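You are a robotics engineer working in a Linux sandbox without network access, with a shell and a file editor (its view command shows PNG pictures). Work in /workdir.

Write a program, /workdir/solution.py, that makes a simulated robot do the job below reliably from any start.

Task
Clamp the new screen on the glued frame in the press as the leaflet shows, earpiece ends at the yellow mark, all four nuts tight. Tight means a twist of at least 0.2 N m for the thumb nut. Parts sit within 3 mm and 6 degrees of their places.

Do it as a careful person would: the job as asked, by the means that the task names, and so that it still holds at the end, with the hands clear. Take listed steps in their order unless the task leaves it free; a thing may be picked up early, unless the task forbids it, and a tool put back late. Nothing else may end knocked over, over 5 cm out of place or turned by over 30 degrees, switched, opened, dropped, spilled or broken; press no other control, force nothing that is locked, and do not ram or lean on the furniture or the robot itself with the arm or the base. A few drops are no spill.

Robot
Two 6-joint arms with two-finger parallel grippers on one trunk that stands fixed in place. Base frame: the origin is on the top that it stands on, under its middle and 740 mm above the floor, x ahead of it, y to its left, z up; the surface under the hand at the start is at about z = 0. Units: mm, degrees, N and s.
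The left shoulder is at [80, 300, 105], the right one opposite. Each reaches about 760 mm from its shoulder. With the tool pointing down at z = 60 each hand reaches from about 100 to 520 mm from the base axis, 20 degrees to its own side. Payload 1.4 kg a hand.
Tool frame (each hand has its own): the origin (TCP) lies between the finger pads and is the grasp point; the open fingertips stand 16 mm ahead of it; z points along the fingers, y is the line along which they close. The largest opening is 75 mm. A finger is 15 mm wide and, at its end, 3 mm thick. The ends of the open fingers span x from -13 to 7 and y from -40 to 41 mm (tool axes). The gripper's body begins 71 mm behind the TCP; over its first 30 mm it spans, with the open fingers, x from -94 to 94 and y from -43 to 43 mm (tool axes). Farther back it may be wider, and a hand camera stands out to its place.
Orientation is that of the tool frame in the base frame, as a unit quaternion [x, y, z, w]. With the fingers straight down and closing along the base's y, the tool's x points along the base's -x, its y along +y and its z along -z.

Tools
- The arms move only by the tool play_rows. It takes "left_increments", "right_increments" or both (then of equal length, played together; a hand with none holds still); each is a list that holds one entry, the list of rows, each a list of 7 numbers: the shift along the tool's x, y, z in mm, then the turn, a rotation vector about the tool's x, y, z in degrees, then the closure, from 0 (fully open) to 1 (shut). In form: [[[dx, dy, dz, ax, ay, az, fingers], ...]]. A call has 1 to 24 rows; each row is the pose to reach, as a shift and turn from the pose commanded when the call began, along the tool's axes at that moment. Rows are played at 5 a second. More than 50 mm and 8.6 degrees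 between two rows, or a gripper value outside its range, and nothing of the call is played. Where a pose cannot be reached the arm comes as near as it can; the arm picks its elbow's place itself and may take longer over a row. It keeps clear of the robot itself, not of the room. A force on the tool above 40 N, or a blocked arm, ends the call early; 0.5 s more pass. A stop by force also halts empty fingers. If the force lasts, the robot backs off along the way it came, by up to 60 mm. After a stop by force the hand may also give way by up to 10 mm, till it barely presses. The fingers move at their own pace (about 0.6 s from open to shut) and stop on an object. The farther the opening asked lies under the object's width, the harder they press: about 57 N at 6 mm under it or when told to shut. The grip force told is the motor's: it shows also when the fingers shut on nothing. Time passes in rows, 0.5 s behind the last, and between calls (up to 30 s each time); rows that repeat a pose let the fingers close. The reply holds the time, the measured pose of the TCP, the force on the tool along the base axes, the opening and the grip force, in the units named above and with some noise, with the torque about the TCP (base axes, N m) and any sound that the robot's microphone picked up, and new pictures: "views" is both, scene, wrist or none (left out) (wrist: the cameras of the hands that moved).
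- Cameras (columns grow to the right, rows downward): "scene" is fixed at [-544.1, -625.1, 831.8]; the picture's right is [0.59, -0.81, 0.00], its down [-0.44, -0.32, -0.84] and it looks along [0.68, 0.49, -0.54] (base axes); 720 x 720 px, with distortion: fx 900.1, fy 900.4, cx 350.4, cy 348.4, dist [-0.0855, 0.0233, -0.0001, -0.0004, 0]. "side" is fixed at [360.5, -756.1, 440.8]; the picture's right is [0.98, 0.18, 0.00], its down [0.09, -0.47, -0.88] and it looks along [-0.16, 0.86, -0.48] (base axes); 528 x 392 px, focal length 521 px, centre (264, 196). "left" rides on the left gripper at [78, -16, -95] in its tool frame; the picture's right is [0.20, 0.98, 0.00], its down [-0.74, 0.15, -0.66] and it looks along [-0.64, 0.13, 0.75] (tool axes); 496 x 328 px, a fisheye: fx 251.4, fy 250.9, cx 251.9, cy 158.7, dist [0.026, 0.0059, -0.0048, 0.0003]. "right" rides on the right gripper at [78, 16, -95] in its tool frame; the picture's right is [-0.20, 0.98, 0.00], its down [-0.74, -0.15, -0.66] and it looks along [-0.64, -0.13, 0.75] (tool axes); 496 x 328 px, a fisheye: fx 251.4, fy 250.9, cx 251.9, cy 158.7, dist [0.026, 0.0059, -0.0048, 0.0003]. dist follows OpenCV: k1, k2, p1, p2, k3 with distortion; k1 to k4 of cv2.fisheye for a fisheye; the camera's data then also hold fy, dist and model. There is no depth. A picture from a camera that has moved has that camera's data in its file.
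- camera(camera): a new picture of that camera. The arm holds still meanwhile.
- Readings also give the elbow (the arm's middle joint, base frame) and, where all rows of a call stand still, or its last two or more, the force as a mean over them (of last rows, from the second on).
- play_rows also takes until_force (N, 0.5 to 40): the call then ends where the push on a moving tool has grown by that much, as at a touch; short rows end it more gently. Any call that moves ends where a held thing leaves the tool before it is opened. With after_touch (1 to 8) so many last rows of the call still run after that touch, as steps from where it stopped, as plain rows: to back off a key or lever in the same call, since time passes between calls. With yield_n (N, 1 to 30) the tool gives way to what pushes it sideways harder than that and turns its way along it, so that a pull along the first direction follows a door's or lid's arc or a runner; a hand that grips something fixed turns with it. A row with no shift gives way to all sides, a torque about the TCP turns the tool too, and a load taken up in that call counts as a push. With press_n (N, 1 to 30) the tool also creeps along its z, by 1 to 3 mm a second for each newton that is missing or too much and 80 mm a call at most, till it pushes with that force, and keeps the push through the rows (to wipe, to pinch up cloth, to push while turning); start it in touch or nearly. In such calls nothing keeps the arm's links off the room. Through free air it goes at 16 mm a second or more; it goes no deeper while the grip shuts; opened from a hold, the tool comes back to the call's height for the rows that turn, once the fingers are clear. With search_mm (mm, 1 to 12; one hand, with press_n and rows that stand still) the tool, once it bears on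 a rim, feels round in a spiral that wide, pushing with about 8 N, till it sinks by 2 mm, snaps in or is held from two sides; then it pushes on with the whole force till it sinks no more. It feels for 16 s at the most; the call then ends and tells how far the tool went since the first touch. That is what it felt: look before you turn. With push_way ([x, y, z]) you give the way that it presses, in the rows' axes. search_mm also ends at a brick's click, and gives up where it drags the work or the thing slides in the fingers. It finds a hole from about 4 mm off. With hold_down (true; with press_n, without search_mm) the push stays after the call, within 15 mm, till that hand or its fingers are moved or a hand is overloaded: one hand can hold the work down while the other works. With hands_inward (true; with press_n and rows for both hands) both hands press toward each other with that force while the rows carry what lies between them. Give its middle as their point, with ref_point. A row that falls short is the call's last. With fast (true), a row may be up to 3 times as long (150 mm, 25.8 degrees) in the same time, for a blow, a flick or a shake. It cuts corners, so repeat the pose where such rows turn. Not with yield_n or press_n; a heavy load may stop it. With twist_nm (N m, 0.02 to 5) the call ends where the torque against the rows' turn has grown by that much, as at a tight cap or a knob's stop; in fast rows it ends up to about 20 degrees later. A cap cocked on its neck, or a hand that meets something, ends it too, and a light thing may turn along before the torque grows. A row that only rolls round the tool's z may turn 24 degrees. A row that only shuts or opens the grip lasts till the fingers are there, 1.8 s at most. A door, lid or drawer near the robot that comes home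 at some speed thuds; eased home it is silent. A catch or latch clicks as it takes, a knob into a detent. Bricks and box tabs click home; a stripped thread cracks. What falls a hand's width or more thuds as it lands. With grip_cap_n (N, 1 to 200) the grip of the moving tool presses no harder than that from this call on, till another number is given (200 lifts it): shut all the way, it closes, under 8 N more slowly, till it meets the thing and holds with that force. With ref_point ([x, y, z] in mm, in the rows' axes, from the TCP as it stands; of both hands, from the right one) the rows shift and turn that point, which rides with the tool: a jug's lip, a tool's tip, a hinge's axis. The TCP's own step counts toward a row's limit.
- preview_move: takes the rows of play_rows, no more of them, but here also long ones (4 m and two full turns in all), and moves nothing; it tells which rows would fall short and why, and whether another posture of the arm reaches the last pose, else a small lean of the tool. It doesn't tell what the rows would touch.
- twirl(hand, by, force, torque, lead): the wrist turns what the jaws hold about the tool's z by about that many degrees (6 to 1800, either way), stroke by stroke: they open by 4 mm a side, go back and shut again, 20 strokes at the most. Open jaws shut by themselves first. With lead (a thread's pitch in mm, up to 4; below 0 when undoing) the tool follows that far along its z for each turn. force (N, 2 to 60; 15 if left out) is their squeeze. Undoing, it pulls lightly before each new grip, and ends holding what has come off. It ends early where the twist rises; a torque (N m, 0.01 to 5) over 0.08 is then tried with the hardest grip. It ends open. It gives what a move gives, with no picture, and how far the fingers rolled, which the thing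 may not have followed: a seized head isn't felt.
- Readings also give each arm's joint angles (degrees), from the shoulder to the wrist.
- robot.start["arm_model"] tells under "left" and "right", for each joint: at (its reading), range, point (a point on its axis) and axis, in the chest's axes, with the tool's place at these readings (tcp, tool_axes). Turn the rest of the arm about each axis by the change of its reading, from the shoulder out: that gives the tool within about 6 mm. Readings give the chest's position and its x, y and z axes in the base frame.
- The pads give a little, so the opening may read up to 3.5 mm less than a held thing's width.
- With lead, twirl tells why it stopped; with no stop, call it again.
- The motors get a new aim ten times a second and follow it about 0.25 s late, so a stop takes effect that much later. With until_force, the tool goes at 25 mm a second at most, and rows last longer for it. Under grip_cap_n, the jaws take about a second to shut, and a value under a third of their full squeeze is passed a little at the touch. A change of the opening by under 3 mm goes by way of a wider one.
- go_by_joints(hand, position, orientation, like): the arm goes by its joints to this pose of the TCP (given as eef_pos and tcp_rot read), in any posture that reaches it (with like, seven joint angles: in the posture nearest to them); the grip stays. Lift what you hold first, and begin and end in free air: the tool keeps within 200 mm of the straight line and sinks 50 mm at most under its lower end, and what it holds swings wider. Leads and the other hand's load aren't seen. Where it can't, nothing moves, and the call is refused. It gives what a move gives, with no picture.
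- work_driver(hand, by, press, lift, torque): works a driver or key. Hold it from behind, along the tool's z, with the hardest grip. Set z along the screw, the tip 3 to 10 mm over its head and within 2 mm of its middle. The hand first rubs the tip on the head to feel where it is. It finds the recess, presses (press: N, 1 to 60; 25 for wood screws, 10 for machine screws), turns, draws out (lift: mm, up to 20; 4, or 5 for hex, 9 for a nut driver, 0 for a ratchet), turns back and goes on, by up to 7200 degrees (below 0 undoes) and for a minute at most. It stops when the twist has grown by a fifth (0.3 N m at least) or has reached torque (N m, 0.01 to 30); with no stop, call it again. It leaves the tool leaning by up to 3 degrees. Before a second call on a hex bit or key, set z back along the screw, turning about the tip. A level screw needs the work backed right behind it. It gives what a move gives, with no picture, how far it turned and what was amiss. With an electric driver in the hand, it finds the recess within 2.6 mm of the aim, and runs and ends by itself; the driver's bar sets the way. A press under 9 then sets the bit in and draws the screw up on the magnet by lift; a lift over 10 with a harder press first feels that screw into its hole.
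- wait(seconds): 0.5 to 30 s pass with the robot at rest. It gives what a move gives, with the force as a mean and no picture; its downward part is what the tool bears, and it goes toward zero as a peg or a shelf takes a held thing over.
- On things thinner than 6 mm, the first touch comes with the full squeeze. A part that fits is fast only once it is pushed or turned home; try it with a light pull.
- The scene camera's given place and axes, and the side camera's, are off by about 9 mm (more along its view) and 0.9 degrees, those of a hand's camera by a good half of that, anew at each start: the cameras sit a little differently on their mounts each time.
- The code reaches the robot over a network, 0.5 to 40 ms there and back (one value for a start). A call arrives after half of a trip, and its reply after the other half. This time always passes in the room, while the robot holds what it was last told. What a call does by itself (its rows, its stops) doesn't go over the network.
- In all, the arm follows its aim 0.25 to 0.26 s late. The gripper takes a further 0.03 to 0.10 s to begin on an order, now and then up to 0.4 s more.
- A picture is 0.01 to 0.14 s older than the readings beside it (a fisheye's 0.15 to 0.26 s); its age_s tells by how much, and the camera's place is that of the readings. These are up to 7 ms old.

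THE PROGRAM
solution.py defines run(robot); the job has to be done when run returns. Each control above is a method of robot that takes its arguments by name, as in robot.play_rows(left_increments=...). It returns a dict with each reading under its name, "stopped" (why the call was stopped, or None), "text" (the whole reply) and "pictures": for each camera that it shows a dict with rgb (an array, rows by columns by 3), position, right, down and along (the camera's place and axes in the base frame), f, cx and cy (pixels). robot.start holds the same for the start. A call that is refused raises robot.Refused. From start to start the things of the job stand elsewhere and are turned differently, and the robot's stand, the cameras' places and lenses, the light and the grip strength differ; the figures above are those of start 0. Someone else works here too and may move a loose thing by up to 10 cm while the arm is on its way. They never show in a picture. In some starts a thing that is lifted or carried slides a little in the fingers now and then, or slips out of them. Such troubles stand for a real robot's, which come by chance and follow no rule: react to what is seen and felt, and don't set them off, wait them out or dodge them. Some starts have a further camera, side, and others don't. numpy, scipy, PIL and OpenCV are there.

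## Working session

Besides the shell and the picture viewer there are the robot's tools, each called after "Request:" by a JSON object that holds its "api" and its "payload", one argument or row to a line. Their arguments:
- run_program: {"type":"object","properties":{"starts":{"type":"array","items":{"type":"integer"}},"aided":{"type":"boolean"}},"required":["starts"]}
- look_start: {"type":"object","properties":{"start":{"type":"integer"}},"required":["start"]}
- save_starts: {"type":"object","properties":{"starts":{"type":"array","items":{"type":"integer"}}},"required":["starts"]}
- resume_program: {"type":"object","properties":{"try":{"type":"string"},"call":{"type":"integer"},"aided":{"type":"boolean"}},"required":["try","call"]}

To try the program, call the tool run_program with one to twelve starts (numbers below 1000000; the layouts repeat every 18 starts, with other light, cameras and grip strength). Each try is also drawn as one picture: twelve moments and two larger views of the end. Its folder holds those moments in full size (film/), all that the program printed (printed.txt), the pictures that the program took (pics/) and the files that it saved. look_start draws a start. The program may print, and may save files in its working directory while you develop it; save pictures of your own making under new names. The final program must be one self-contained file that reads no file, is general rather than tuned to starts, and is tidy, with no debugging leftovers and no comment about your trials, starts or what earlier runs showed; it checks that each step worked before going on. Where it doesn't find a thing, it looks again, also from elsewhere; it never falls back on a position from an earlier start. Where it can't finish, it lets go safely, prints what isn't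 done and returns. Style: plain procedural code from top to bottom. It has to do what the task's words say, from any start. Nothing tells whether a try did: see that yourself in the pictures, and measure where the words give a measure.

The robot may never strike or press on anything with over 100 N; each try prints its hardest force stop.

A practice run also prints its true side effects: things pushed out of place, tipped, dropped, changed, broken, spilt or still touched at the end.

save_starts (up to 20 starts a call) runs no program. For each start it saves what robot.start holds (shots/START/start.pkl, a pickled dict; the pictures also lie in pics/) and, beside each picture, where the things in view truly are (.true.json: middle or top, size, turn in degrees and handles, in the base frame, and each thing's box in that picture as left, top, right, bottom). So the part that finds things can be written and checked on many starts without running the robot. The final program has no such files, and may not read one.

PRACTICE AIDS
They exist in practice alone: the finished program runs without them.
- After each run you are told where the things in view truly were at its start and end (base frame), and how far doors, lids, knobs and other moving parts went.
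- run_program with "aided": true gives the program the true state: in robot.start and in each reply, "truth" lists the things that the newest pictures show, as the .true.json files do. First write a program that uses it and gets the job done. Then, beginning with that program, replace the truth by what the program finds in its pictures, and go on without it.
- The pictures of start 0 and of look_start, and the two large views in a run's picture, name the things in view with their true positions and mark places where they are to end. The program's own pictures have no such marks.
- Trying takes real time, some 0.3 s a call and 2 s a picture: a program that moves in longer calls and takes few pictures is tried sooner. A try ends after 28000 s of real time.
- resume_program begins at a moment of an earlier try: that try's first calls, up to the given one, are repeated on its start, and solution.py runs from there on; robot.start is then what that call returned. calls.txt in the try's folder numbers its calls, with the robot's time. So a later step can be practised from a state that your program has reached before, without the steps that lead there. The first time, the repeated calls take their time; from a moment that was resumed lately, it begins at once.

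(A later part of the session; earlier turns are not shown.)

Request:
{"api": "run_program", "payload": {
  "starts": [102,103,104,105,106,107,108,109,110,111,112,113],
  "aided": false
}}

```text
start 102: the program ran to its end; ended at 2545 s after 1347 calls; force stops 0; side effects: none; picture: runs/033_start102/film.png
truly, at the start (base frame, mm): bed pad middle [480.0, 305.0, 18.0], turned -90.0 degrees; glued frame middle [390.0, 305.0, 19.0], turned -90.0 degrees; new screen middle [300.0, 305.0, 17.0], turned -90.0 degrees; pressure plate middle [497.0, -161.0, 14.0], turned 88.0 degrees; stop peg middle [300.0, -253.0, 25.0], turned 0.0 degrees; stop peg middle [457.0, -245.0, 25.0], turned 135.0 degrees; stop peg middle [356.0, -122.0, 25.0], turned -55.0 degrees; stop peg middle [223.0, 148.0, 17.0], turned 129.0 degrees; stop peg middle [439.0, -23.0, 25.0], turned -108.0 degrees; stop peg middle [196.0, -104.0, 17.0], turned 77.0 degrees; clamp bar middle [390.0, 405.0, 13.0], turned -90.0 degrees; clamp bar middle [390.0, 455.0, 13.0], turned -90.0 degrees; nylon spacer middle [205.0, -323.0, 5.0], turned -80.0 degrees; nylon spacer middle [126.0, -214.0, 5.0], turned -176.0 degrees; nylon spacer middle [433.0, -279.0, 13.0], turned 24.0 degrees; nylon spacer middle [284.0, 35.0, 13.0], turned -18.0 degrees
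truly, at the end (base frame, mm): bed pad middle [390.0, 100.0, 26.0], turned 90.0 degrees; glued frame middle [390.0, 100.0, 33.0], turned -90.0 degrees; new screen middle [390.0, 101.0, 36.0], turned -90.0 degrees; pressure plate middle [390.0, 99.0, 44.0], turned 90.0 degrees; stop peg middle [354.0, 49.0, 31.0], turned -162.0 degrees; stop peg middle [426.0, 48.0, 31.0], turned 170.0 degrees; stop peg middle [426.0, 152.0, 31.0], turned -53.0 degrees; stop peg middle [390.0, 169.0, 31.0], turned -156.0 degrees; stop peg middle [354.0, 153.0, 31.0], turned -157.0 degrees; stop peg middle [390.0, 31.0, 31.0], turned 101.0 degrees; clamp bar middle [390.0, 139.0, 55.0], turned -90.0 degrees; clamp bar middle [390.0, 62.0, 55.0], turned -90.0 degrees; nylon spacer middle [338.0, 63.0, 64.0], turned 93.0 degrees; nylon spacer middle [442.0, 61.0, 64.0], turned 116.0 degrees; nylon spacer middle [442.0, 138.0, 64.0], turned -157.0 degrees; nylon spacer middle [339.0, 139.0, 64.0], turned 149.0 degrees
Setback: the left arm did not get through: stopped in row 13 (left hand): the held thing left the tool; the commanded pose is now the measured one.
Setback: something is in the way of the right hand.
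Setback: something is in the way of the right hand.
Setback: something is in the way of the right hand.
Setback: the fingers missed the thumb nut.
The screen is clamped and all four nuts are tight.

start 103: the program ran to its end; ended at 1541 s after 622 calls; force stops 0; side effects: none; picture: runs/033_start103/film.png
truly, at the start (base frame, mm): bed pad middle [480.0, 305.0, 18.0], turned -90.0 degrees; glued frame middle [390.0, 305.0, 19.0], turned -90.0 degrees; new screen middle [300.0, 305.0, 17.0], turned -90.0 degrees; pressure plate middle [478.0, -115.0, 14.0], turned -90.0 degrees; stop peg middle [122.0, -45.0, 17.0], turned -117.0 degrees; stop peg middle [190.0, 42.0, 17.0], turned 169.0 degrees; stop peg middle [514.0, 122.0, 25.0], turned 138.0 degrees; stop peg middle [420.0, -26.0, 26.0], turned 97.0 degrees; stop peg middle [311.0, -68.0, 25.0], turned 61.0 degrees; stop peg middle [206.0, -47.0, 17.0], turned 92.0 degrees; clamp bar middle [333.0, 408.0, 13.0], turned 101.0 degrees; clamp bar middle [390.0, 455.0, 13.0], turned -90.0 degrees; nylon spacer middle [511.0, -238.0, 13.0], turned -130.0 degrees; nylon spacer middle [369.0, -273.0, 13.0], turned -135.0 degrees; nylon spacer middle [470.0, -326.0, 5.0], turned -130.0 degrees; nylon spacer middle [257.0, -347.0, 5.0], turned -112.0 degrees
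truly, at the end (base frame, mm): bed pad middle [480.0, 305.0, 18.0], turned -90.0 degrees; glued frame middle [390.0, 305.0, 19.0], turned -90.0 degrees; new screen middle [300.0, 305.0, 17.0], turned -90.0 degrees; pressure plate middle [481.0, -117.0, 14.0], turned -92.0 degrees; stop peg middle [390.0, 169.0, 31.0], turned -68.0 degrees; stop peg middle [390.0, 32.0, 31.0], turned -74.0 degrees; stop peg middle [425.0, 48.0, 31.0], turned -64.0 degrees; stop peg middle [427.0, -121.0, 14.0], turned 19.0 degrees; stop peg middle [355.0, 48.0, 31.0], turned -176.0 degrees; stop peg middle [355.0, 152.0, 31.0], turned -126.0 degrees; clamp bar middle [333.0, 408.0, 13.0], turned 100.0 degrees; clamp bar middle [390.0, 455.0, 13.0], turned -90.0 degrees; nylon spacer middle [511.0, -238.0, 13.0], turned -131.0 degrees; nylon spacer middle [369.0, -273.0, 13.0], turned -135.0 degrees; nylon spacer middle [470.0, -326.0, 5.0], turned -130.0 degrees; nylon spacer middle [257.0, -347.0, 5.0], turned -112.0 degrees
Setback: the left arm did not get through: stopped in row 8 (left hand): the held thing left the tool; the commanded pose is now the measured one.
Setback: the stop peg is not where it was.
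Setback: no stop peg is within reach.
Setback: the stop peg is not where it was.
Setback: the stop peg is not where it was.
Setback: the stop peg is not where it was.
Setback: the stop peg is not where it was.
Setback: the stop peg is not where it was.
Not in the press: 1 x stop peg, 1 x bed pad, 1 x glued frame, 1 x new screen, 1 x pressure plate, 2 x clamp bar, 4 x spacer, 4 x thumb nut.
The nuts are not all tight.

start 104: the program ran to its end; ended at 2308 s after 1174 calls; force stops 0; side effects: none; picture: runs/033_start104/film.png
truly, at the start (base frame, mm): bed pad middle [430.0, 255.0, 18.0], turned -90.0 degrees; glued frame middle [340.0, 255.0, 19.0], turned -90.0 degrees; new screen middle [250.0, 255.0, 17.0], turned -90.0 degrees; pressure plate middle [495.0, -208.0, 12.0], turned 4.0 degrees; stop peg middle [282.0, -104.0, 25.0], turned 50.0 degrees; stop peg middle [198.0, -318.0, 17.0], turned 28.0 degrees; stop peg middle [147.0, -304.0, 17.0], turned 82.0 degrees; stop peg middle [154.0, -177.0, 17.0], turned -148.0 degrees; stop peg middle [410.0, -296.0, 25.0], turned -23.0 degrees; stop peg middle [108.0, -210.0, 17.0], turned 131.0 degrees; clamp bar middle [309.0, 347.0, 13.0], turned -94.0 degrees; clamp bar middle [152.0, 252.0, 5.0], turned -22.0 degrees; nylon spacer middle [156.0, 62.0, 5.0], turned -58.0 degrees; nylon spacer middle [411.0, -384.0, 5.0], turned 154.0 degrees; nylon spacer middle [286.0, -164.0, 13.0], turned -113.0 degrees; nylon spacer middle [325.0, -263.0, 13.0], turned 125.0 degrees
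truly, at the end (base frame, mm): bed pad middle [341.0, 50.0, 26.0], turned -90.0 degrees; glued frame middle [339.0, 50.0, 33.0], turned -90.0 degrees; new screen middle [339.0, 51.0, 36.0], turned -90.0 degrees; pressure plate middle [340.0, 50.0, 44.0], turned 91.0 degrees; stop peg middle [341.0, 119.0, 31.0], turned 63.0 degrees; stop peg middle [304.0, -1.0, 31.0], turned -62.0 degrees; stop peg middle [340.0, -19.0, 31.0], turned 169.0 degrees; stop peg middle [376.0, -2.0, 31.0], turned 34.0 degrees; clamp bar middle [340.0, 89.0, 55.0], turned -90.0 degrees; clamp bar middle [340.0, 12.0, 55.0], turned 90.0 degrees; nylon spacer middle [288.0, 89.0, 64.0], turned 139.0 degrees; nylon spacer middle [391.0, 11.0, 64.0], turned -179.0 degrees; nylon spacer middle [392.0, 89.0, 64.0], turned 172.0 degrees; thumb nut middle [288.0, 88.0, 76.0], turned 149.0 degrees; thumb nut middle [392.0, 88.0, 76.0], turned 86.0 degrees; thumb nut middle [392.0, 12.0, 76.0], turned -62.0 degrees
The screen is clamped and all four nuts are tight.

start 105: the program ran to its end; ended at 2052 s after 1091 calls; force stops 0; side effects: none; picture: runs/033_start105/film.png
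truly, at the start (base frame, mm): bed pad middle [430.0, 305.0, 18.0], turned -90.0 degrees; glued frame middle [340.0, 305.0, 19.0], turned -90.0 degrees; new screen middle [250.0, 305.0, 17.0], turned -90.0 degrees; pressure plate middle [476.0, -189.0, 14.0], turned 2.0 degrees; stop peg middle [155.0, 144.0, 17.0], turned -120.0 degrees; stop peg middle [355.0, -336.0, 17.0], turned 166.0 degrees; stop peg middle [245.0, -133.0, 25.0], turned 159.0 degrees; stop peg middle [301.0, -87.0, 25.0], turned -110.0 degrees; stop peg middle [470.0, 103.0, 25.0], turned -157.0 degrees; stop peg middle [354.0, -278.0, 25.0], turned -134.0 degrees; clamp bar middle [340.0, 405.0, 13.0], turned -90.0 degrees; clamp bar middle [340.0, 455.0, 13.0], turned -90.0 degrees; nylon spacer middle [145.0, -100.0, 5.0], turned 74.0 degrees; nylon spacer middle [300.0, -26.0, 13.0], turned -123.0 degrees; nylon spacer middle [410.0, -23.0, 13.0], turned 5.0 degrees; nylon spacer middle [155.0, -196.0, 5.0], turned -173.0 degrees
truly, at the end (base frame, mm): bed pad middle [339.0, 101.0, 26.0], turned 90.0 degrees; glued frame middle [340.0, 101.0, 33.0], turned -90.0 degrees; new screen middle [340.0, 101.0, 36.0], turned -90.0 degrees; pressure plate middle [340.0, 99.0, 44.0], turned 91.0 degrees; stop peg middle [340.0, 169.0, 31.0], turned -59.0 degrees; stop peg middle [339.0, 31.0, 31.0], turned 124.0 degrees; stop peg middle [304.0, 48.0, 31.0], turned 70.0 degrees; stop peg middle [304.0, 152.0, 31.0], turned 32.0 degrees; stop peg middle [376.0, 48.0, 31.0], turned -166.0 degrees; clamp bar middle [340.0, 62.0, 55.0], turned -90.0 degrees; clamp bar middle [340.0, 139.0, 55.0], turned -90.0 degrees; nylon spacer middle [289.0, 138.0, 64.0], turned 40.0 degrees; nylon spacer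 middle [288.0, 62.0, 64.0], turned -134.0 degrees; nylon spacer middle [392.0, 139.0, 64.0], turned 73.0 degrees; nylon spacer middle [391.0, 62.0, 64.0], turned -71.0 degrees; thumb nut middle [288.0, 138.0, 76.0], turned -57.0 degrees
The screen is clamped and all four nuts are tight.

start 106: the program ran to its end; ended at 2046 s after 1111 calls; force stops 0; side effects: none; picture: runs/033_start106/film.png
truly, at the start (base frame, mm): bed pad middle [480.0, 155.0, 18.0], turned -90.0 degrees; glued frame middle [390.0, 155.0, 19.0], turned -90.0 degrees; new screen middle [300.0, 155.0, 17.0], turned -90.0 degrees; pressure plate middle [478.0, -265.0, 14.0], turned -90.0 degrees; stop peg middle [442.0, -504.0, 17.0], turned 158.0 degrees; stop peg middle [549.0, -339.0, 17.0], turned 55.0 degrees; stop peg middle [347.0, -209.0, 25.0], turned 0.0 degrees; stop peg middle [398.0, -437.0, 17.0], turned 80.0 degrees; stop peg middle [495.0, -159.0, 25.0], turned -39.0 degrees; stop peg middle [206.0, -325.0, 17.0], turned 112.0 degrees; clamp bar middle [390.0, 255.0, 13.0], turned -90.0 degrees; clamp bar middle [390.0, 305.0, 13.0], turned -90.0 degrees; nylon spacer middle [508.0, -98.0, 13.0], turned 0.0 degrees; nylon spacer middle [294.0, 60.0, 13.0], turned 130.0 degrees; nylon spacer middle [306.0, -465.0, 5.0], turned 90.0 degrees; nylon spacer middle [511.0, -412.0, 13.0], turned 5.0 degrees
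truly, at the end (base frame, mm): bed pad middle [390.0, -51.0, 26.0], turned -90.0 degrees; glued frame middle [391.0, -51.0, 33.0], turned -90.0 degrees; new screen middle [391.0, -51.0, 36.0], turned -90.0 degrees; pressure plate middle [390.0, -49.0, 44.0], turned -90.0 degrees; stop peg middle [354.0, 3.0, 31.0], turned 150.0 degrees; stop peg middle [426.0, 2.0, 31.0], turned -14.0 degrees; stop peg middle [390.0, 19.0, 31.0], turned 127.0 degrees; stop peg middle [390.0, -119.0, 31.0], turned 168.0 degrees; stop peg middle [426.0, -102.0, 31.0], turned -9.0 degrees; stop peg middle [354.0, -101.0, 31.0], turned -53.0 degrees; clamp bar middle [389.0, -89.0, 55.0], turned -90.0 degrees; clamp bar middle [389.0, -12.0, 55.0], turned -90.0 degrees; nylon spacer middle [442.0, -11.0, 64.0], turned -45.0 degrees; nylon spacer middle [338.0, -11.0, 65.0], turned -160.0 degrees; nylon spacer middle [338.0, -88.0, 64.0], turned 116.0 degrees; nylon spacer middle [441.0, -88.0, 64.0], turned 39.0 degrees
The screen is clamped and all four nuts are tight.

start 107: the program ran to its end; ended at 2397 s after 1261 calls; force stops 0; side effects: none; picture: runs/033_start107/film.png
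truly, at the start (base frame, mm): bed pad middle [430.0, 155.0, 18.0], turned -90.0 degrees; glued frame middle [340.0, 155.0, 19.0], turned -90.0 degrees; new screen middle [250.0, 155.0, 17.0], turned -90.0 degrees; pressure plate middle [438.0, -345.0, 14.0], turned -134.0 degrees; stop peg middle [143.0, -10.0, 17.0], turned 120.0 degrees; stop peg middle [136.0, -323.0, 17.0], turned 120.0 degrees; stop peg middle [434.0, -175.0, 25.0], turned -47.0 degrees; stop peg middle [328.0, -485.0, 17.0], turned 73.0 degrees; stop peg middle [461.0, -249.0, 25.0], turned 112.0 degrees; stop peg middle [158.0, -382.0, 17.0], turned -154.0 degrees; clamp bar middle [340.0, 255.0, 13.0], turned -90.0 degrees; clamp bar middle [340.0, 305.0, 13.0], turned -90.0 degrees; nylon spacer middle [247.0, -117.0, 13.0], turned 145.0 degrees; nylon spacer middle [458.0, 5.0, 13.0], turned -126.0 degrees; nylon spacer middle [526.0, -475.0, 5.0], turned -25.0 degrees; nylon spacer middle [163.0, -231.0, 5.0], turned 34.0 degrees
truly, at the end (base frame, mm): bed pad middle [340.0, -50.0, 26.0], turned -90.0 degrees; glued frame middle [339.0, -51.0, 33.0], turned -90.0 degrees; new screen middle [339.0, -50.0, 36.0], turned -91.0 degrees; pressure plate middle [340.0, -49.0, 44.0], turned -90.0 degrees; stop peg middle [340.0, 19.0, 31.0], turned -111.0 degrees; stop peg middle [375.0, -102.0, 31.0], turned -164.0 degrees; stop peg middle [304.0, 3.0, 31.0], turned 52.0 degrees; stop peg middle [339.0, -119.0, 31.0], turned -167.0 degrees; stop peg middle [375.0, 3.0, 31.0], turned -69.0 degrees; stop peg middle [303.0, -101.0, 31.0], turned 116.0 degrees; clamp bar middle [339.0, -12.0, 55.0], turned -91.0 degrees; clamp bar middle [339.0, -89.0, 55.0], turned -90.0 degrees; nylon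 spacer middle [287.0, -88.0, 65.0], turned -88.0 degrees; nylon spacer middle [391.0, -12.0, 64.0], turned -107.0 degrees; nylon spacer middle [391.0, -89.0, 64.0], turned 54.0 degrees; nylon spacer middle [288.0, -11.0, 64.0], turned 131.0 degrees
Setback: the pressure plate has slipped from the fingers.
Setback: the clamp bar has slipped from the fingers.
Setback: the clamp bar is not where it was.
The screen is clamped and all four nuts are tight.

start 108: the program ran to its end; ended at 2084 s after 1118 calls; force stops 0; side effects: none; picture: runs/033_start108/film.png
truly, at the start (base frame, mm): bed pad middle [480.0, 305.0, 18.0], turned -90.0 degrees; glued frame middle [390.0, 305.0, 19.0], turned -90.0 degrees; new screen middle [300.0, 305.0, 17.0], turned -90.0 degrees; pressure plate middle [478.0, -115.0, 14.0], turned -90.0 degrees; stop peg middle [337.0, -28.0, 25.0], turned -160.0 degrees; stop peg middle [351.0, -147.0, 25.0], turned -113.0 degrees; stop peg middle [208.0, 7.0, 17.0], turned 147.0 degrees; stop peg middle [517.0, -210.0, 25.0], turned 161.0 degrees; stop peg middle [178.0, -93.0, 17.0], turned 60.0 degrees; stop peg middle [263.0, -126.0, 25.0], turned 108.0 degrees; clamp bar middle [280.0, 395.0, 13.0], turned -88.0 degrees; clamp bar middle [307.0, 456.0, 13.0], turned 80.0 degrees; nylon spacer middle [480.0, -235.0, 13.0], turned -45.0 degrees; nylon spacer middle [273.0, -289.0, 5.0], turned 43.0 degrees; nylon spacer middle [269.0, -231.0, 13.0], turned -145.0 degrees; nylon spacer middle [398.0, -288.0, 8.0], turned -1.0 degrees
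truly, at the end (base frame, mm): bed pad middle [390.0, 100.0, 26.0], turned -90.0 degrees; glued frame middle [390.0, 100.0, 33.0], turned -90.0 degrees; new screen middle [390.0, 100.0, 36.0], turned -90.0 degrees; pressure plate middle [390.0, 100.0, 44.0], turned -90.0 degrees; stop peg middle [390.0, 31.0, 31.0], turned -160.0 degrees; stop peg middle [426.0, 48.0, 31.0], turned -157.0 degrees; stop peg middle [390.0, 169.0, 31.0], turned -154.0 degrees; stop peg middle [426.0, 152.0, 31.0], turned 135.0 degrees; stop peg middle [354.0, 48.0, 31.0], turned 108.0 degrees; stop peg middle [354.0, 152.0, 31.0], turned 58.0 degrees; clamp bar middle [390.0, 138.0, 55.0], turned -90.0 degrees; clamp bar middle [389.0, 62.0, 55.0], turned 90.0 degrees; nylon spacer middle [442.0, 139.0, 64.0], turned -14.0 degrees; nylon spacer middle [338.0, 139.0, 64.0], turned 10.0 degrees; nylon spacer middle [441.0, 61.0, 65.0], turned 164.0 degrees; nylon spacer middle [337.0, 62.0, 65.0], turned -153.0 degrees
The screen is clamped and all four nuts are tight.

start 109: the program ran to its end; ended at 2107 s after 1151 calls; force stops 0; side effects: none; picture: runs/033_start109/film.png
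truly, at the start (base frame, mm): bed pad middle [480.0, 305.0, 18.0], turned -90.0 degrees; glued frame middle [390.0, 305.0, 19.0], turned -90.0 degrees; new screen middle [300.0, 305.0, 17.0], turned -90.0 degrees; pressure plate middle [478.0, -115.0, 14.0], turned -90.0 degrees; stop peg middle [256.0, 16.0, 25.0], turned 66.0 degrees; stop peg middle [174.0, -46.0, 17.0], turned -38.0 degrees; stop peg middle [372.0, -271.0, 25.0], turned 37.0 degrees; stop peg middle [337.0, -349.0, 17.0], turned 22.0 degrees; stop peg middle [210.0, -219.0, 17.0], turned 74.0 degrees; stop peg middle [403.0, -354.0, 17.0], turned -125.0 degrees; clamp bar middle [390.0, 405.0, 13.0], turned -90.0 degrees; clamp bar middle [390.0, 455.0, 13.0], turned -90.0 degrees; nylon spacer middle [469.0, -204.0, 13.0], turned -42.0 degrees; nylon spacer middle [317.0, 222.0, 13.0], turned -2.0 degrees; nylon spacer middle [459.0, -315.0, 5.0], turned 16.0 degrees; nylon spacer middle [263.0, -221.0, 13.0], turned -151.0 degrees
truly, at the end (base frame, mm): bed pad middle [389.0, 99.0, 26.0], turned 90.0 degrees; glued frame middle [390.0, 100.0, 33.0], turned -90.0 degrees; new screen middle [390.0, 100.0, 36.0], turned -90.0 degrees; pressure plate middle [391.0, 100.0, 44.0], turned -90.0 degrees; stop peg middle [390.0, 169.0, 31.0], turned 96.0 degrees; stop peg middle [389.0, 31.0, 31.0], turned -51.0 degrees; stop peg middle [426.0, 152.0, 31.0], turned 34.0 degrees; stop peg middle [426.0, 48.0, 31.0], turned 169.0 degrees; stop peg middle [354.0, 153.0, 31.0], turned 34.0 degrees; stop peg middle [354.0, 49.0, 31.0], turned 87.0 degrees; clamp bar middle [390.0, 139.0, 55.0], turned -90.0 degrees; clamp bar middle [390.0, 61.0, 55.0], turned -90.0 degrees; nylon spacer middle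 [442.0, 139.0, 64.0], turned -21.0 degrees; nylon spacer middle [339.0, 139.0, 64.0], turned -38.0 degrees; nylon spacer middle [441.0, 62.0, 64.0], turned 35.0 degrees; nylon spacer middle [338.0, 63.0, 64.0], turned -177.0 degrees
The screen is clamped and all four nuts are tight.

start 110: the program ran to its end; ended at 2223 s after 1128 calls; force stops 0; side effects: none; picture: runs/033_start110/film.png
truly, at the start (base frame, mm): bed pad middle [480.0, 305.0, 18.0], turned -90.0 degrees; glued frame middle [390.0, 305.0, 19.0], turned -90.0 degrees; new screen middle [300.0, 305.0, 17.0], turned -90.0 degrees; pressure plate middle [478.0, -115.0, 14.0], turned -90.0 degrees; stop peg middle [402.0, -275.0, 25.0], turned 153.0 degrees; stop peg middle [497.0, 144.0, 25.0], turned -36.0 degrees; stop peg middle [376.0, -171.0, 25.0], turned 6.0 degrees; stop peg middle [365.0, -346.0, 17.0], turned 24.0 degrees; stop peg middle [474.0, -278.0, 25.0], turned -171.0 degrees; stop peg middle [448.0, -241.0, 25.0], turned -113.0 degrees; clamp bar middle [178.0, 55.0, 5.0], turned -42.0 degrees; clamp bar middle [390.0, 455.0, 13.0], turned -90.0 degrees; nylon spacer middle [610.0, -146.0, 5.0], turned -148.0 degrees; nylon spacer middle [266.0, -222.0, 13.0], turned 52.0 degrees; nylon spacer middle [245.0, -46.0, 7.0], turned -91.0 degrees; nylon spacer middle [224.0, -86.0, 5.0], turned -142.0 degrees
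truly, at the end (base frame, mm): bed pad middle [391.0, 99.0, 26.0], turned 90.0 degrees; glued frame middle [391.0, 100.0, 33.0], turned -90.0 degrees; new screen middle [390.0, 100.0, 36.0], turned -90.0 degrees; pressure plate middle [390.0, 99.0, 44.0], turned -90.0 degrees; stop peg middle [426.0, 48.0, 31.0], turned 115.0 degrees; stop peg middle [390.0, 168.0, 31.0], turned -21.0 degrees; stop peg middle [354.0, 48.0, 31.0], turned -149.0 degrees; stop peg middle [390.0, 31.0, 31.0], turned -25.0 degrees; stop peg middle [355.0, 152.0, 31.0], turned -17.0 degrees; stop peg middle [426.0, 152.0, 31.0], turned -121.0 degrees; clamp bar middle [390.0, 138.0, 55.0], turned 90.0 degrees; clamp bar middle [389.0, 62.0, 55.0], turned -90.0 degrees; nylon spacer middle [443.0, 138.0, 64.0], turned -141.0 degrees; nylon spacer middle [442.0, 61.0, 65.0], turned 34.0 degrees; nylon spacer middle [339.0, 139.0, 65.0], turned 156.0 degrees; nylon spacer middle [337.0, 62.0, 65.0], turned -85.0 degrees
The screen is clamped and all four nuts are tight.

start 111: the program ran to its end; ended at 2110 s after 1118 calls; force stops 0; side effects: none; picture: runs/033_start111/film.png
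truly, at the start (base frame, mm): bed pad middle [430.0, 305.0, 18.0], turned -90.0 degrees; glued frame middle [340.0, 305.0, 19.0], turned -90.0 degrees; new screen middle [250.0, 305.0, 17.0], turned -90.0 degrees; pressure plate middle [448.0, -279.0, 14.0], turned -51.0 degrees; stop peg middle [218.0, 46.0, 25.0], turned -4.0 degrees; stop peg middle [332.0, -176.0, 25.0], turned 25.0 degrees; stop peg middle [431.0, -99.0, 25.0], turned 107.0 degrees; stop peg middle [438.0, -15.0, 25.0], turned 109.0 degrees; stop peg middle [129.0, -104.0, 17.0], turned 173.0 degrees; stop peg middle [221.0, -84.0, 25.0], turned -97.0 degrees; clamp bar middle [340.0, 405.0, 13.0], turned -90.0 degrees; clamp bar middle [340.0, 455.0, 13.0], turned -90.0 degrees; nylon spacer middle [235.0, -146.0, 13.0], turned -69.0 degrees; nylon spacer middle [452.0, 38.0, 13.0], turned -26.0 degrees; nylon spacer middle [342.0, -302.0, 5.0], turned 120.0 degrees; thumb nut middle [198.0, -37.0, 11.0], turned -56.0 degrees
truly, at the end (base frame, mm): bed pad middle [340.0, 100.0, 26.0], turned 90.0 degrees; glued frame middle [340.0, 100.0, 33.0], turned -90.0 degrees; new screen middle [340.0, 100.0, 36.0], turned -90.0 degrees; pressure plate middle [340.0, 100.0, 44.0], turned 90.0 degrees; stop peg middle [341.0, 169.0, 31.0], turned 47.0 degrees; stop peg middle [305.0, 48.0, 31.0], turned -126.0 degrees; stop peg middle [377.0, 152.0, 31.0], turned 87.0 degrees; stop peg middle [376.0, 48.0, 31.0], turned -158.0 degrees; stop peg middle [340.0, 31.0, 31.0], turned -146.0 degrees; stop peg middle [305.0, 152.0, 31.0], turned -60.0 degrees; clamp bar middle [341.0, 62.0, 55.0], turned -90.0 degrees; clamp bar middle [340.0, 139.0, 55.0], turned -90.0 degrees; nylon spacer middle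 [289.0, 62.0, 64.0], turned -97.0 degrees; nylon spacer middle [289.0, 139.0, 65.0], turned 16.0 degrees; nylon spacer middle [392.0, 61.0, 64.0], turned 84.0 degrees; nylon spacer middle [392.0, 139.0, 64.0], turned -124.0 degrees
Setback: the clamp bar is not where it was.
The screen is clamped and all four nuts are tight.

start 112: the program ran to its end; ended at 1729 s after 903 calls; force stops 0; side effects: press spacer on the floor; picture: runs/033_start112/film.png
truly, at the start (base frame, mm): bed pad middle [430.0, 355.0, 18.0], turned -90.0 degrees; glued frame middle [340.0, 355.0, 19.0], turned -90.0 degrees; new screen middle [250.0, 355.0, 17.0], turned -90.0 degrees; pressure plate middle [435.0, -241.0, 13.0], turned 105.0 degrees; stop peg middle [68.0, -170.0, 17.0], turned 61.0 degrees; stop peg middle [167.0, 162.0, 17.0], turned -94.0 degrees; stop peg middle [180.0, 49.0, 6.0], turned 84.0 degrees; stop peg middle [191.0, -42.0, 17.0], turned 121.0 degrees; stop peg middle [348.0, -276.0, 17.0], turned -39.0 degrees; stop peg middle [132.0, -47.0, 17.0], turned -40.0 degrees; clamp bar middle [340.0, 455.0, 13.0], turned -90.0 degrees; clamp bar middle [340.0, 505.0, 13.0], turned -90.0 degrees; nylon spacer middle [196.0, -220.0, 5.0], turned 94.0 degrees; nylon spacer middle [327.0, 29.0, 13.0], turned -90.0 degrees; nylon spacer middle [193.0, -147.0, 7.0], turned 95.0 degrees; nylon spacer middle [258.0, -172.0, 13.0], turned -7.0 degrees
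truly, at the end (base frame, mm): bed pad middle [340.0, 150.0, 27.0], turned 90.0 degrees; glued frame middle [340.0, 150.0, 33.0], turned -90.0 degrees; new screen middle [340.0, 149.0, 37.0], turned -90.0 degrees; pressure plate middle [339.0, 151.0, 45.0], turned -90.0 degrees; stop peg middle [376.0, 202.0, 31.0], turned 93.0 degrees; stop peg middle [340.0, 219.0, 31.0], turned 151.0 degrees; stop peg middle [304.0, 98.0, 31.0], turned -74.0 degrees; stop peg middle [304.0, 202.0, 31.0], turned -169.0 degrees; stop peg middle [376.0, 98.0, 31.0], turned -76.0 degrees; stop peg middle [340.0, 82.0, 31.0], turned -12.0 degrees; clamp bar middle [339.0, 188.0, 56.0], turned -90.0 degrees; clamp bar middle [340.0, 112.0, 56.0], turned -90.0 degrees; nylon spacer middle [392.0, 112.0, 65.0], turned -128.0 degrees; nylon spacer middle [288.0, 112.0, 65.0], turned -21.0 degrees; nylon spacer middle [289.0, 188.0, 65.0], turned 83.0 degrees; thumb nut middle [148.0, 18.0, 7.0], turned -86.0 degrees
Setback: the clamp bar has slipped from the fingers.
Setback: the fingers missed the spacer.
Setback: the spacer is not where it was.
Setback: the spacer is not where it was.
Setback: the spacer is not where it was.
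Setback: the spacer is not where it was.
Setback: the spacer is not where it was.
Setback: the spacer is not where it was.
Not in the press: 1 x spacer, 4 x thumb nut.
The nuts are not all tight.

start 113: the program ran to its end; ended at 2024 s after 1089 calls; force stops 0; side effects: none; picture: runs/033_start113/film.png
truly, at the start (base frame, mm): bed pad middle [480.0, 305.0, 18.0], turned -90.0 degrees; glued frame middle [390.0, 305.0, 19.0], turned -90.0 degrees; new screen middle [300.0, 305.0, 17.0], turned -90.0 degrees; pressure plate middle [238.0, 49.0, 12.0], turned 78.0 degrees; stop peg middle [441.0, -228.0, 25.0], turned -40.0 degrees; stop peg middle [375.0, -40.0, 25.0], turned 87.0 degrees; stop peg middle [429.0, -37.0, 25.0], turned -115.0 degrees; stop peg middle [484.0, -249.0, 25.0], turned 28.0 degrees; stop peg middle [322.0, -343.0, 17.0], turned -97.0 degrees; stop peg middle [471.0, -114.0, 25.0], turned -167.0 degrees; clamp bar middle [488.0, 74.0, 13.0], turned 173.0 degrees; clamp bar middle [245.0, 417.0, 12.0], turned 92.0 degrees; nylon spacer middle [214.0, -69.0, 5.0], turned 130.0 degrees; nylon spacer middle [219.0, -319.0, 5.0], turned 107.0 degrees; nylon spacer middle [225.0, -269.0, 5.0], turned 65.0 degrees; nylon spacer middle [153.0, -157.0, 5.0], turned -85.0 degrees
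truly, at the end (base frame, mm): bed pad middle [390.0, 100.0, 26.0], turned 90.0 degrees; glued frame middle [390.0, 100.0, 33.0], turned -90.0 degrees; new screen middle [390.0, 100.0, 36.0], turned -90.0 degrees; pressure plate middle [389.0, 99.0, 44.0], turned 90.0 degrees; stop peg middle [354.0, 48.0, 31.0], turned 177.0 degrees; stop peg middle [391.0, 169.0, 31.0], turned 121.0 degrees; stop peg middle [426.0, 152.0, 31.0], turned -150.0 degrees; stop peg middle [426.0, 48.0, 31.0], turned 77.0 degrees; stop peg middle [390.0, 31.0, 31.0], turned -148.0 degrees; stop peg middle [354.0, 152.0, 31.0], turned 124.0 degrees; clamp bar middle [389.0, 61.0, 55.0], turned -90.0 degrees; clamp bar middle [389.0, 139.0, 55.0], turned 90.0 degrees; nylon spacer middle [338.0, 139.0, 65.0], turned 69.0 degrees; nylon spacer middle [442.0, 62.0, 64.0], turned -149.0 degrees; nylon spacer middle [442.0, 138.0, 64.0], turned 152.0 degrees; nylon spacer middle [338.0, 63.0, 65.0], turned -84.0 degrees
The screen is clamped and all four nuts are tight.
```

```bash
cd /workdir; F='^  \(travel\|bearings\|settle\|poke\|rehearsed\|pushed\|preview\)'; grep -v "$F" runs/033_start103/notes.txt | cut -c1-170 | sed -n 30,125p
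```

```text
  goal [  0.  -68.5  36. ] 0.32
  held 34 34 0.85 [ 0.07  0.12 -0.21 -0.01  0.1   0.  ] slid 0.85 [ 0.13  0.11 -0.26  0.    1.42  0.  ] 
  held 34 34 0.89 [ 0.17  0.17 -0.2  -0.    0.04  0.  ] slid 0.89 [ 0.49  0.14 -0.61 -0.    0.72  0.  ] 
  sits [ 0.75 -0.14 -0.03] [ 0.46  0.87 -0.07] 0.94 76 1.0
== call 168 t 348.0 14:06:34 cpu 58
stop peg left [-185.16 -146.07   22.  ] 1.0 True 1.42
  close fit [ 0.24 -2.64  0.  ] ((0.88), (1.0), (1.0))
  grip 10.3 [-0.4 -0.2 -0.4] 32.0 tilt 0.0 True 0.9
  held 30 30 0.9 [-0.17  0.26 -0.66  0.08  0.19 -0.01] slid 0.93 [ 1.41  0.01 -2.74  0.04 -0.28 -0.  ] 
  goal [-35.5  52.   36. ] 0.7
  held 28 30 0.82 [ 0.27  0.14 -0.25  0.04  0.19 -0.01] slid 0.82 [ 1.29  0.   -1.57  0.01  0.37 -0.  ] 
  held 30 30 0.93 [ 0.23  0.23 -0.32  0.08  0.01 -0.01] slid 0.95 [ 1.17  0.07 -1.57  0.05 -0.68 -0.  ] 
  sits [ 0.04 -0.08 -0.13] [-1.39 -0.38  0.14] 0.97 77 1.0
== call 191 t 390.5 14:07:33 cpu 64
stop peg left [ -79.27 -167.09   30.  ] 1.0 True 1.81
  close fit [-0.28 -1.91  0.  ] ((0.93), (1.0), (1.0))
  grip 10.6 [-0.3  1.3 -0.3] 32.0 tilt 0.0 True 1.32
  held 29 32 0.78 [-0.18  0.05 -0.09  0.04 -0.07 -0.  ] slid 0.8 [ 0.22 -0.03 -0.65  0.03 -1.26  0.  ] 
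  goal [-35.5 -52.   36. ] 0.84
  held 33 33 0.86 [ 0.19  0.12 -0.17  0.05 -0.02 -0.01] slid 0.89 [ 1.26 -0.02 -1.6   0.   -1.63 -0.  ] 
  held 32 32 0.89 [ 0.06  0.06 -0.07  0.04 -0.01 -0.  ] slid 0.92 [ 0.54 -0.01 -0.72  0.   -0.98 -0.  ] 
  sits [0.82 0.13 0.03] [-0.36  1.39  0.17] 0.94 76 1.0
== call 217 t 442.8 14:08:28 cpu 69
stop peg left [124.48  21.68  30.  ] 1.0 True 2.47
  close fit [-0.36  0.56  0.  ] ((0.88), (1.0), (1.0))
  grip 10.8 [ 1.4 -0.5  0. ] 32.0 tilt 0.0 True 1.92
  held 31 32 0.86 [-0.54 -0.05 -0.11  0.03 -0.06 -0.  ] slid 0.88 [-0.45 -0.07 -0.3   0.   -1.01  0.  ] 
  goal [ 35.5 -52.   36. ] 1.13
  held 30 33 0.76 [-0.11 -0.11  0.09  0.06  0.04  0.  ] slid 0.77 [-0.27 -0.09  0.26  0.07 -0.38  0.01] 
  held 34 34 0.84 [-0.12 -0.13  0.17  0.09 -0.09  0.  ] slid 0.85 [-0.35 -0.07  0.43  0.1  -0.43  0.  ] 
  sits [-0.2  -0.63 -0.11] [ 0.74 -0.61  0.01] 0.91 75 1.0
== call 241 t 489.7 14:09:16 cpu 72
stop peg left [  32.   -124.27   30.  ] 1.0 True 2.79
  close fit [-0.36 -7.52 -3.9 ] ((0.28), (0.0), (-0.01))
SETBACK the stop peg is not where it was
== call 244 t 495.5 14:09:23 cpu 74
  sits [ 2.19 -2.02  0.8 ] [1.18 0.63 0.05] 0.19 132 0.0
== call 293 t 583.8 14:10:54 cpu 83
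  close fit [ 0.38 -0.97 -0.32] ((0.74), (0.91), (0.01))
rake stop peg [  71.55 -140.56   13.77] None
shove stop peg right [  71.55 -140.56   13.77] [-41.67 -27.64   0.  ] 16.84
  close fit [-1.88 -0.61  0.74] ((0.88), (1.0), (0.02))
  shoved 15.82 0.0 [1.4 2.1 1. ]
  shoved 0.83 15.82 [2.1 1.5 2.9]
  close fit [ 17.67  10.   -15.71] ((0.91), (1.0), (0.01))
== call 313 t 682.8 14:13:31 cpu 144
rake stop peg [  46.46 -158.48   14.29] None
shove stop peg right [  46.46 -158.48   14.29] [ -1.77 -24.94   0.  ] 16.3
  close fit [ 0.86  0.78 -0.47] ((0.75), (1.0), (-0.0))
  shoved 8.29 0.0 [0.1 1.8 1.4]
  shoved 1.93 8.29 [0.9 1.  0.6]
  close fit [  6.18  11.02 -16.13] ((0.54), (1.0), (0.0))
== call 328 t 732.4 14:14:37 cpu 170
rake stop peg [  51.36 -169.64   13.87] None
stop peg right [  51.36 -169.64   13.87] 0.0 False 23.37
  close fit [0.23 0.4  0.87] ((0.52), (0.8), (-0.01))
== call 331 t 750.7 14:15:22 cpu 201
  close fit [-1.8  -0.72 -0.75] ((0.62), (0.97), (-0.0))
rake stop peg [  49.78 -169.96   13.99] None
shove stop peg right [  49.78 -169.96   13.99] [ 4.74 24.55  0.  ] 17.51
  close fit [ 0.65 -0.09  0.2 ] ((0.58), (1.0), (0.02))
  shoved 13.16 0.0 [2.  2.8 0. ]
  shoved -7.49 13.16 [0.5 0.5 0.2]
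  close fit [ -0.13  -0.45 -15.96] ((0.78), (0.93), (0.0))
== call 348 t 835.9 14:17:33 cpu 257
  close fit [-0.76 -0.34  0.35] ((0.8), (1.0), (-0.01))
rake stop peg [  38.58 -227.29   14.38] None
SETBACK no stop peg is within reach
== call 351 t 871.0 14:19:14 cpu 321
  sits [ 2.36 -1.54  0.22] [0.31 0.01 0.06] 0.16 135 0.0
== call 400 t 988.3 14:20:39 cpu 332
stop peg left [-97.99 604.56   6.08] -0.0 False 15.27
  close fit [ 3.69 19.97  0.36] ((0.26), (0.09), (-0.0))
SETBACK the stop peg is not where it was
== call 404 t 1020.8 14:21:26 cpu 350
  sits [ 1.46 -2.03  0.66] [ 0.1  -0.19 -0.06] 0.15 146 0.0
== call 452 t 1104.6 14:22:44 cpu 363
stop peg left [145.4  561.89   6.1 ] -0.01 False 15.72
  close fit [-24.63 -21.02  19.38] ((0.3), (0.94), (1.0))
SETBACK the stop peg is not where it was
== call 456 t 1138.7 14:23:20 cpu 379
  sits [ 2.83 -1.23  0.11] [ 0.25 -0.47 -0.02] 0.18 133 0.0
== call 504 t 1223.8 14:24:37 cpu 390
stop peg left [124.5  549.14  22.  ] 1.0 True 3.09
  close fit [ 33.4   26.54 -16.11] ((0.52), (0.55), (0.0))
== call 508 t 1239.7 14:25:02 cpu 406
  close fit [-16.62 -12.53  16.11] ((0.06), (0.09), (1.0))
SETBACK the stop peg is not where it was
== call 511 t 1271.3 14:25:48 cpu 439
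  sits [ 2.76 -1.38  0.53] [0.53 0.99 0.04] 0.19 145 0.0
== call 559 t 1356.8 14:27:13 cpu 451
stop peg left [-11.41 575.92   5.88] 0.0 False 17.37
  close fit [ 3.9  -3.88 -0.57] ((0.4), (0.99), (-0.0))
  close fit [ 0.12 -0.09  0.14] ((0.19), (0.49), (0.0))
SETBACK the stop peg is not where it was
== call 566 t 1414.7 14:28:38 cpu 488
```

```bash
cd /workdir && F='^  \(travel\|bearings\|poke\|rehearsed\|pushed\|preview\)'; grep -v "$F" runs/033_start112/notes.txt | cut -c1-170 | awk '/^spacer/{f=1} f' | head -110
```

```text
spacer right [-149.2  -296.19    7.87] 0.01 True 6.86
  close fit [ 1.52 -1.11 -0.49] ((0.9), (0.54), (0.0))
  settle [ 0.3  -1.27 -0.94] [-0.1  -0.09  0.15 -0.12 -0.05 -0.14]
  settle [ 0.   -0.82 -0.95] [-0.16 -0.15  0.29 -0.25 -0.11 -0.31]
  grip 13.9 [-0.7  0.5  1.1] 36.0 tilt 28.0 True 7.74
  held 16 58 0.23 [-1.2  -0.1  -0.46  0.01 -0.04 -0.  ] slid 0.33 [ -0.61  -0.16  -1.01   0.   -17.05  -0.02] 
  goal [-52.  -38.   65.5] 4.8
  held 46 58 0.76 [-1.   -0.11 -0.52  0.    0.19 -0.01] slid 0.76 [-0.63 -0.04 -1.05  0.    0.58 -0.  ] 
  settle [-1.55  0.2  -1.67] [ 0.    0.03  0.24  0.04 -0.01 -0.2 ]
  settle [-0.73  0.16  3.18] [ 0.05 -0.06  0.05  0.56  0.04 -0.01]
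  settle [0.   1.87 2.97] [ 0.06 -0.16  0.01 -0.01  0.09 -0.04]
  held 57 59 0.93 [ 0.13 -0.1  -0.3   0.01 -0.08  0.01] slid 0.93 [ 0.34 -0.06 -0.61  0.01 -0.43  0.01] 
  held 58 60 0.94 [ 0.13 -0.06 -0.15  0.   -0.    0.  ] slid 0.93 [ 0.17 -0.06 -0.22  0.01 -0.1   0.01] 
  held 58 61 0.91 [ 0.05 -0.02 -0.1   0.01  0.07  0.02] slid 0.92 [-0.03 -0.03  0.03  0.01  0.74  0.02] 
  held 55 61 0.83 [ 0.12 -0.03 -0.04  0.01  0.    0.01] slid 0.84 [ 0.22  0.   -0.17  0.01  0.18  0.01] 
  sits [ 0.6  -0.54 -0.21] [-1.04 -0.35  0.12] 0.82 49 0.95
== call 526 t 1015.1 14:22:19 cpu 119
spacer right [ -13.14 -120.83   16.3 ] -0.0 True 7.51
  close fit [ 0.14  0.44 -3.8 ] ((0.71), (0.6), (1.0))
  settle [-0.14 -1.28  0.61] [-0.06 -0.04 -0.02  0.15 -0.04 -0.03]
  settle [ 0.37 -0.88  0.61] [-0.14 -0.05 -0.05  0.27 -0.14 -0.1 ]
  grip 14.0 [0.9 0.5 1.2] 36.0 tilt 35.0 True 2.97
  held 52 70 0.65 [-0.57 -0.16 -0.6   0.02 -0.13 -0.02] slid 0.67 [ 0.49  0.03 -2.04  0.01 -0.82 -0.  ] 
  goal [ 52.  -38.   65.5] 0.88
  held 16 69 0.2 [-0.04 -0.03 -0.03  0.01 -0.14 -0.01] slid 0.4 [-0.12 -0.01  6.63 -0.01  8.43  0.01] 
  settle [-0.5   1.95  2.14] [-0.02 -0.01 -0.45  0.34 -0.12 -0.06]
  settle [0.2  1.25 1.06] [ 0.01  0.01 -0.54  0.31 -0.13 -0.06]
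  held 22 69 0.22 [-0.25 -0.16 -0.33  0.02 -0.26 -0.02] slid 0.4 [ 0.8  -0.01  0.66 -0.03  9.09  0.03] 
  sits [-0.28  1.51  0.29] [ 0.44 -0.78  0.04] 0.86 68 0.57
== call 550 t 1058.7 14:23:18 cpu 126
spacer left [ -82.53 -322.2    12.5 ] 1.0 True 1.44
  close fit [ 1.06 -0.57  0.  ] ((0.83), (0.81), (1.0))
  settle [-0.85 -0.16 -2.75] [-0.03  0.11  0.03 -0.04  0.01  0.01]
  settle [-0.64  0.25  0.08] [-0.07  0.15 -0.07  0.09 -0.05 -0.04]
  grip 14.0 [ 0.8 -1.2 -0.1] 36.0 tilt 21.0 True 0.91
  held 38 60 0.62 [-1.12  0.13 -0.31 -0.01 -0.    0.01] slid 0.63 [-0.87  0.08 -0.79 -0.01 -2.14  0.  ] 
  goal [-52.   38.   65.5] 0.0
  held 36 59 0.47 [ 0.19  0.19 -0.09 -0.01  0.23  0.  ] slid 0.53 [-0.43  0.21  0.85  0.    8.44  0.  ] 
  settle [-1.1   0.42 -0.63] [-0.1  -0.23  0.42 -0.2  -0.08 -0.07]
  held 33 59 0.45 [ 0.03  0.2  -0.01 -0.01  0.2   0.01] slid 0.44 [-0.88  0.21  1.53 -0.    5.5   0.  ] 
  sits [ 0.71 -0.18 -0.31] [ 0.49 -0.33  0.01] 0.86 64 0.71
== call 576 t 1108.7 14:24:13 cpu 129
spacer left [-145.26 -370.6     4.5 ] 1.0 True 6.72
  close fit [-1.09 -1.12  0.  ] ((0.83), (0.6), (1.0))
  settle [-0.66 -0.06 -1.19] [-0.03  0.09 -0.07  0.06  0.    0.02]
  settle [-0.67  0.52  0.03] [-0.06  0.09 -0.1   0.16 -0.04  0.04]
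  grip 0.0 [0.  0.1 0. ] 36.0 tilt 40.0 True 5.95
SETBACK the fingers missed the spacer
== call 586 t 1127.5 14:24:29 cpu 130
  sits [ 4.88  2.75 -0.72] [ 0.29 -0.77  0.14] 0.31 156 0.34
== call 635 t 1217.9 14:25:41 cpu 136
spacer left [-112.22  169.07   19.71] 0.09 False 12.03
  close fit [-6.07 -8.32 -4.03] ((0.31), (0.39), (-0.0))
SETBACK the spacer is not where it was
== call 639 t 1230.3 14:25:51 cpu 139
  sits [ 4.43 -1.92 -2.36] [ 0.51 -0.18  0.1 ] 0.36 139 0.23
== call 687 t 1314.0 14:27:11 cpu 145
spacer left [-57.97 168.56  19.72] -0.02 True 7.65
  close fit [-3.85  0.41 -4.4 ] ((0.73), (1.0), (0.02))
== call 691 t 1326.3 14:27:23 cpu 151
  close fit [ 1.16 -0.61  0.22] ((0.35), (0.98), (0.01))
SETBACK the spacer is not where it was
== call 694 t 1338.2 14:27:35 cpu 157
  sits [ 1.69 -5.06  0.5 ] [-0.11 -0.27  0.02] 0.35 143 0.41
== call 742 t 1421.2 14:28:46 cpu 164
  close fit [ 0.73 -0.24 -0.27] ((0.3), (0.98), (0.01))
SETBACK the spacer is not where it was
== call 745 t 1435.5 14:28:58 cpu 170
  sits [ 4.47  2.59 -0.25] [ 0.43 -0.41  0.03] 0.33 139 0.3
== call 793 t 1518.9 14:30:01 cpu 176
spacer left [-112.62  169.04   19.62] 0.1 False 12.03
  close fit [-7.14 -0.46  3.23] ((0.32), (0.44), (-0.0))
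SETBACK the spacer is not where it was
== call 797 t 1531.5 14:30:13 cpu 179
  sits [ 4.57  2.18 -1.33] [ 0.29 -0.87 -0.09] 0.23 165 0.32
== call 845 t 1614.6 14:31:25 cpu 185
  close fit [-0.32 -0.5   0.02] ((0.38), (0.94), (0.0))
SETBACK the spacer is not where it was
== call 848 t 1627.1 14:31:36 cpu 190
  sits [ 5.7  -0.36 -2.08] [-0.11  0.08 -0.08] 0.23 140 0.34
== call 896 t 1710.6 14:32:42 cpu 198
  close fit [-1.6  -1.61  5.22] ((0.47), (1.0), (0.3))
SETBACK the spacer is not where it was
```

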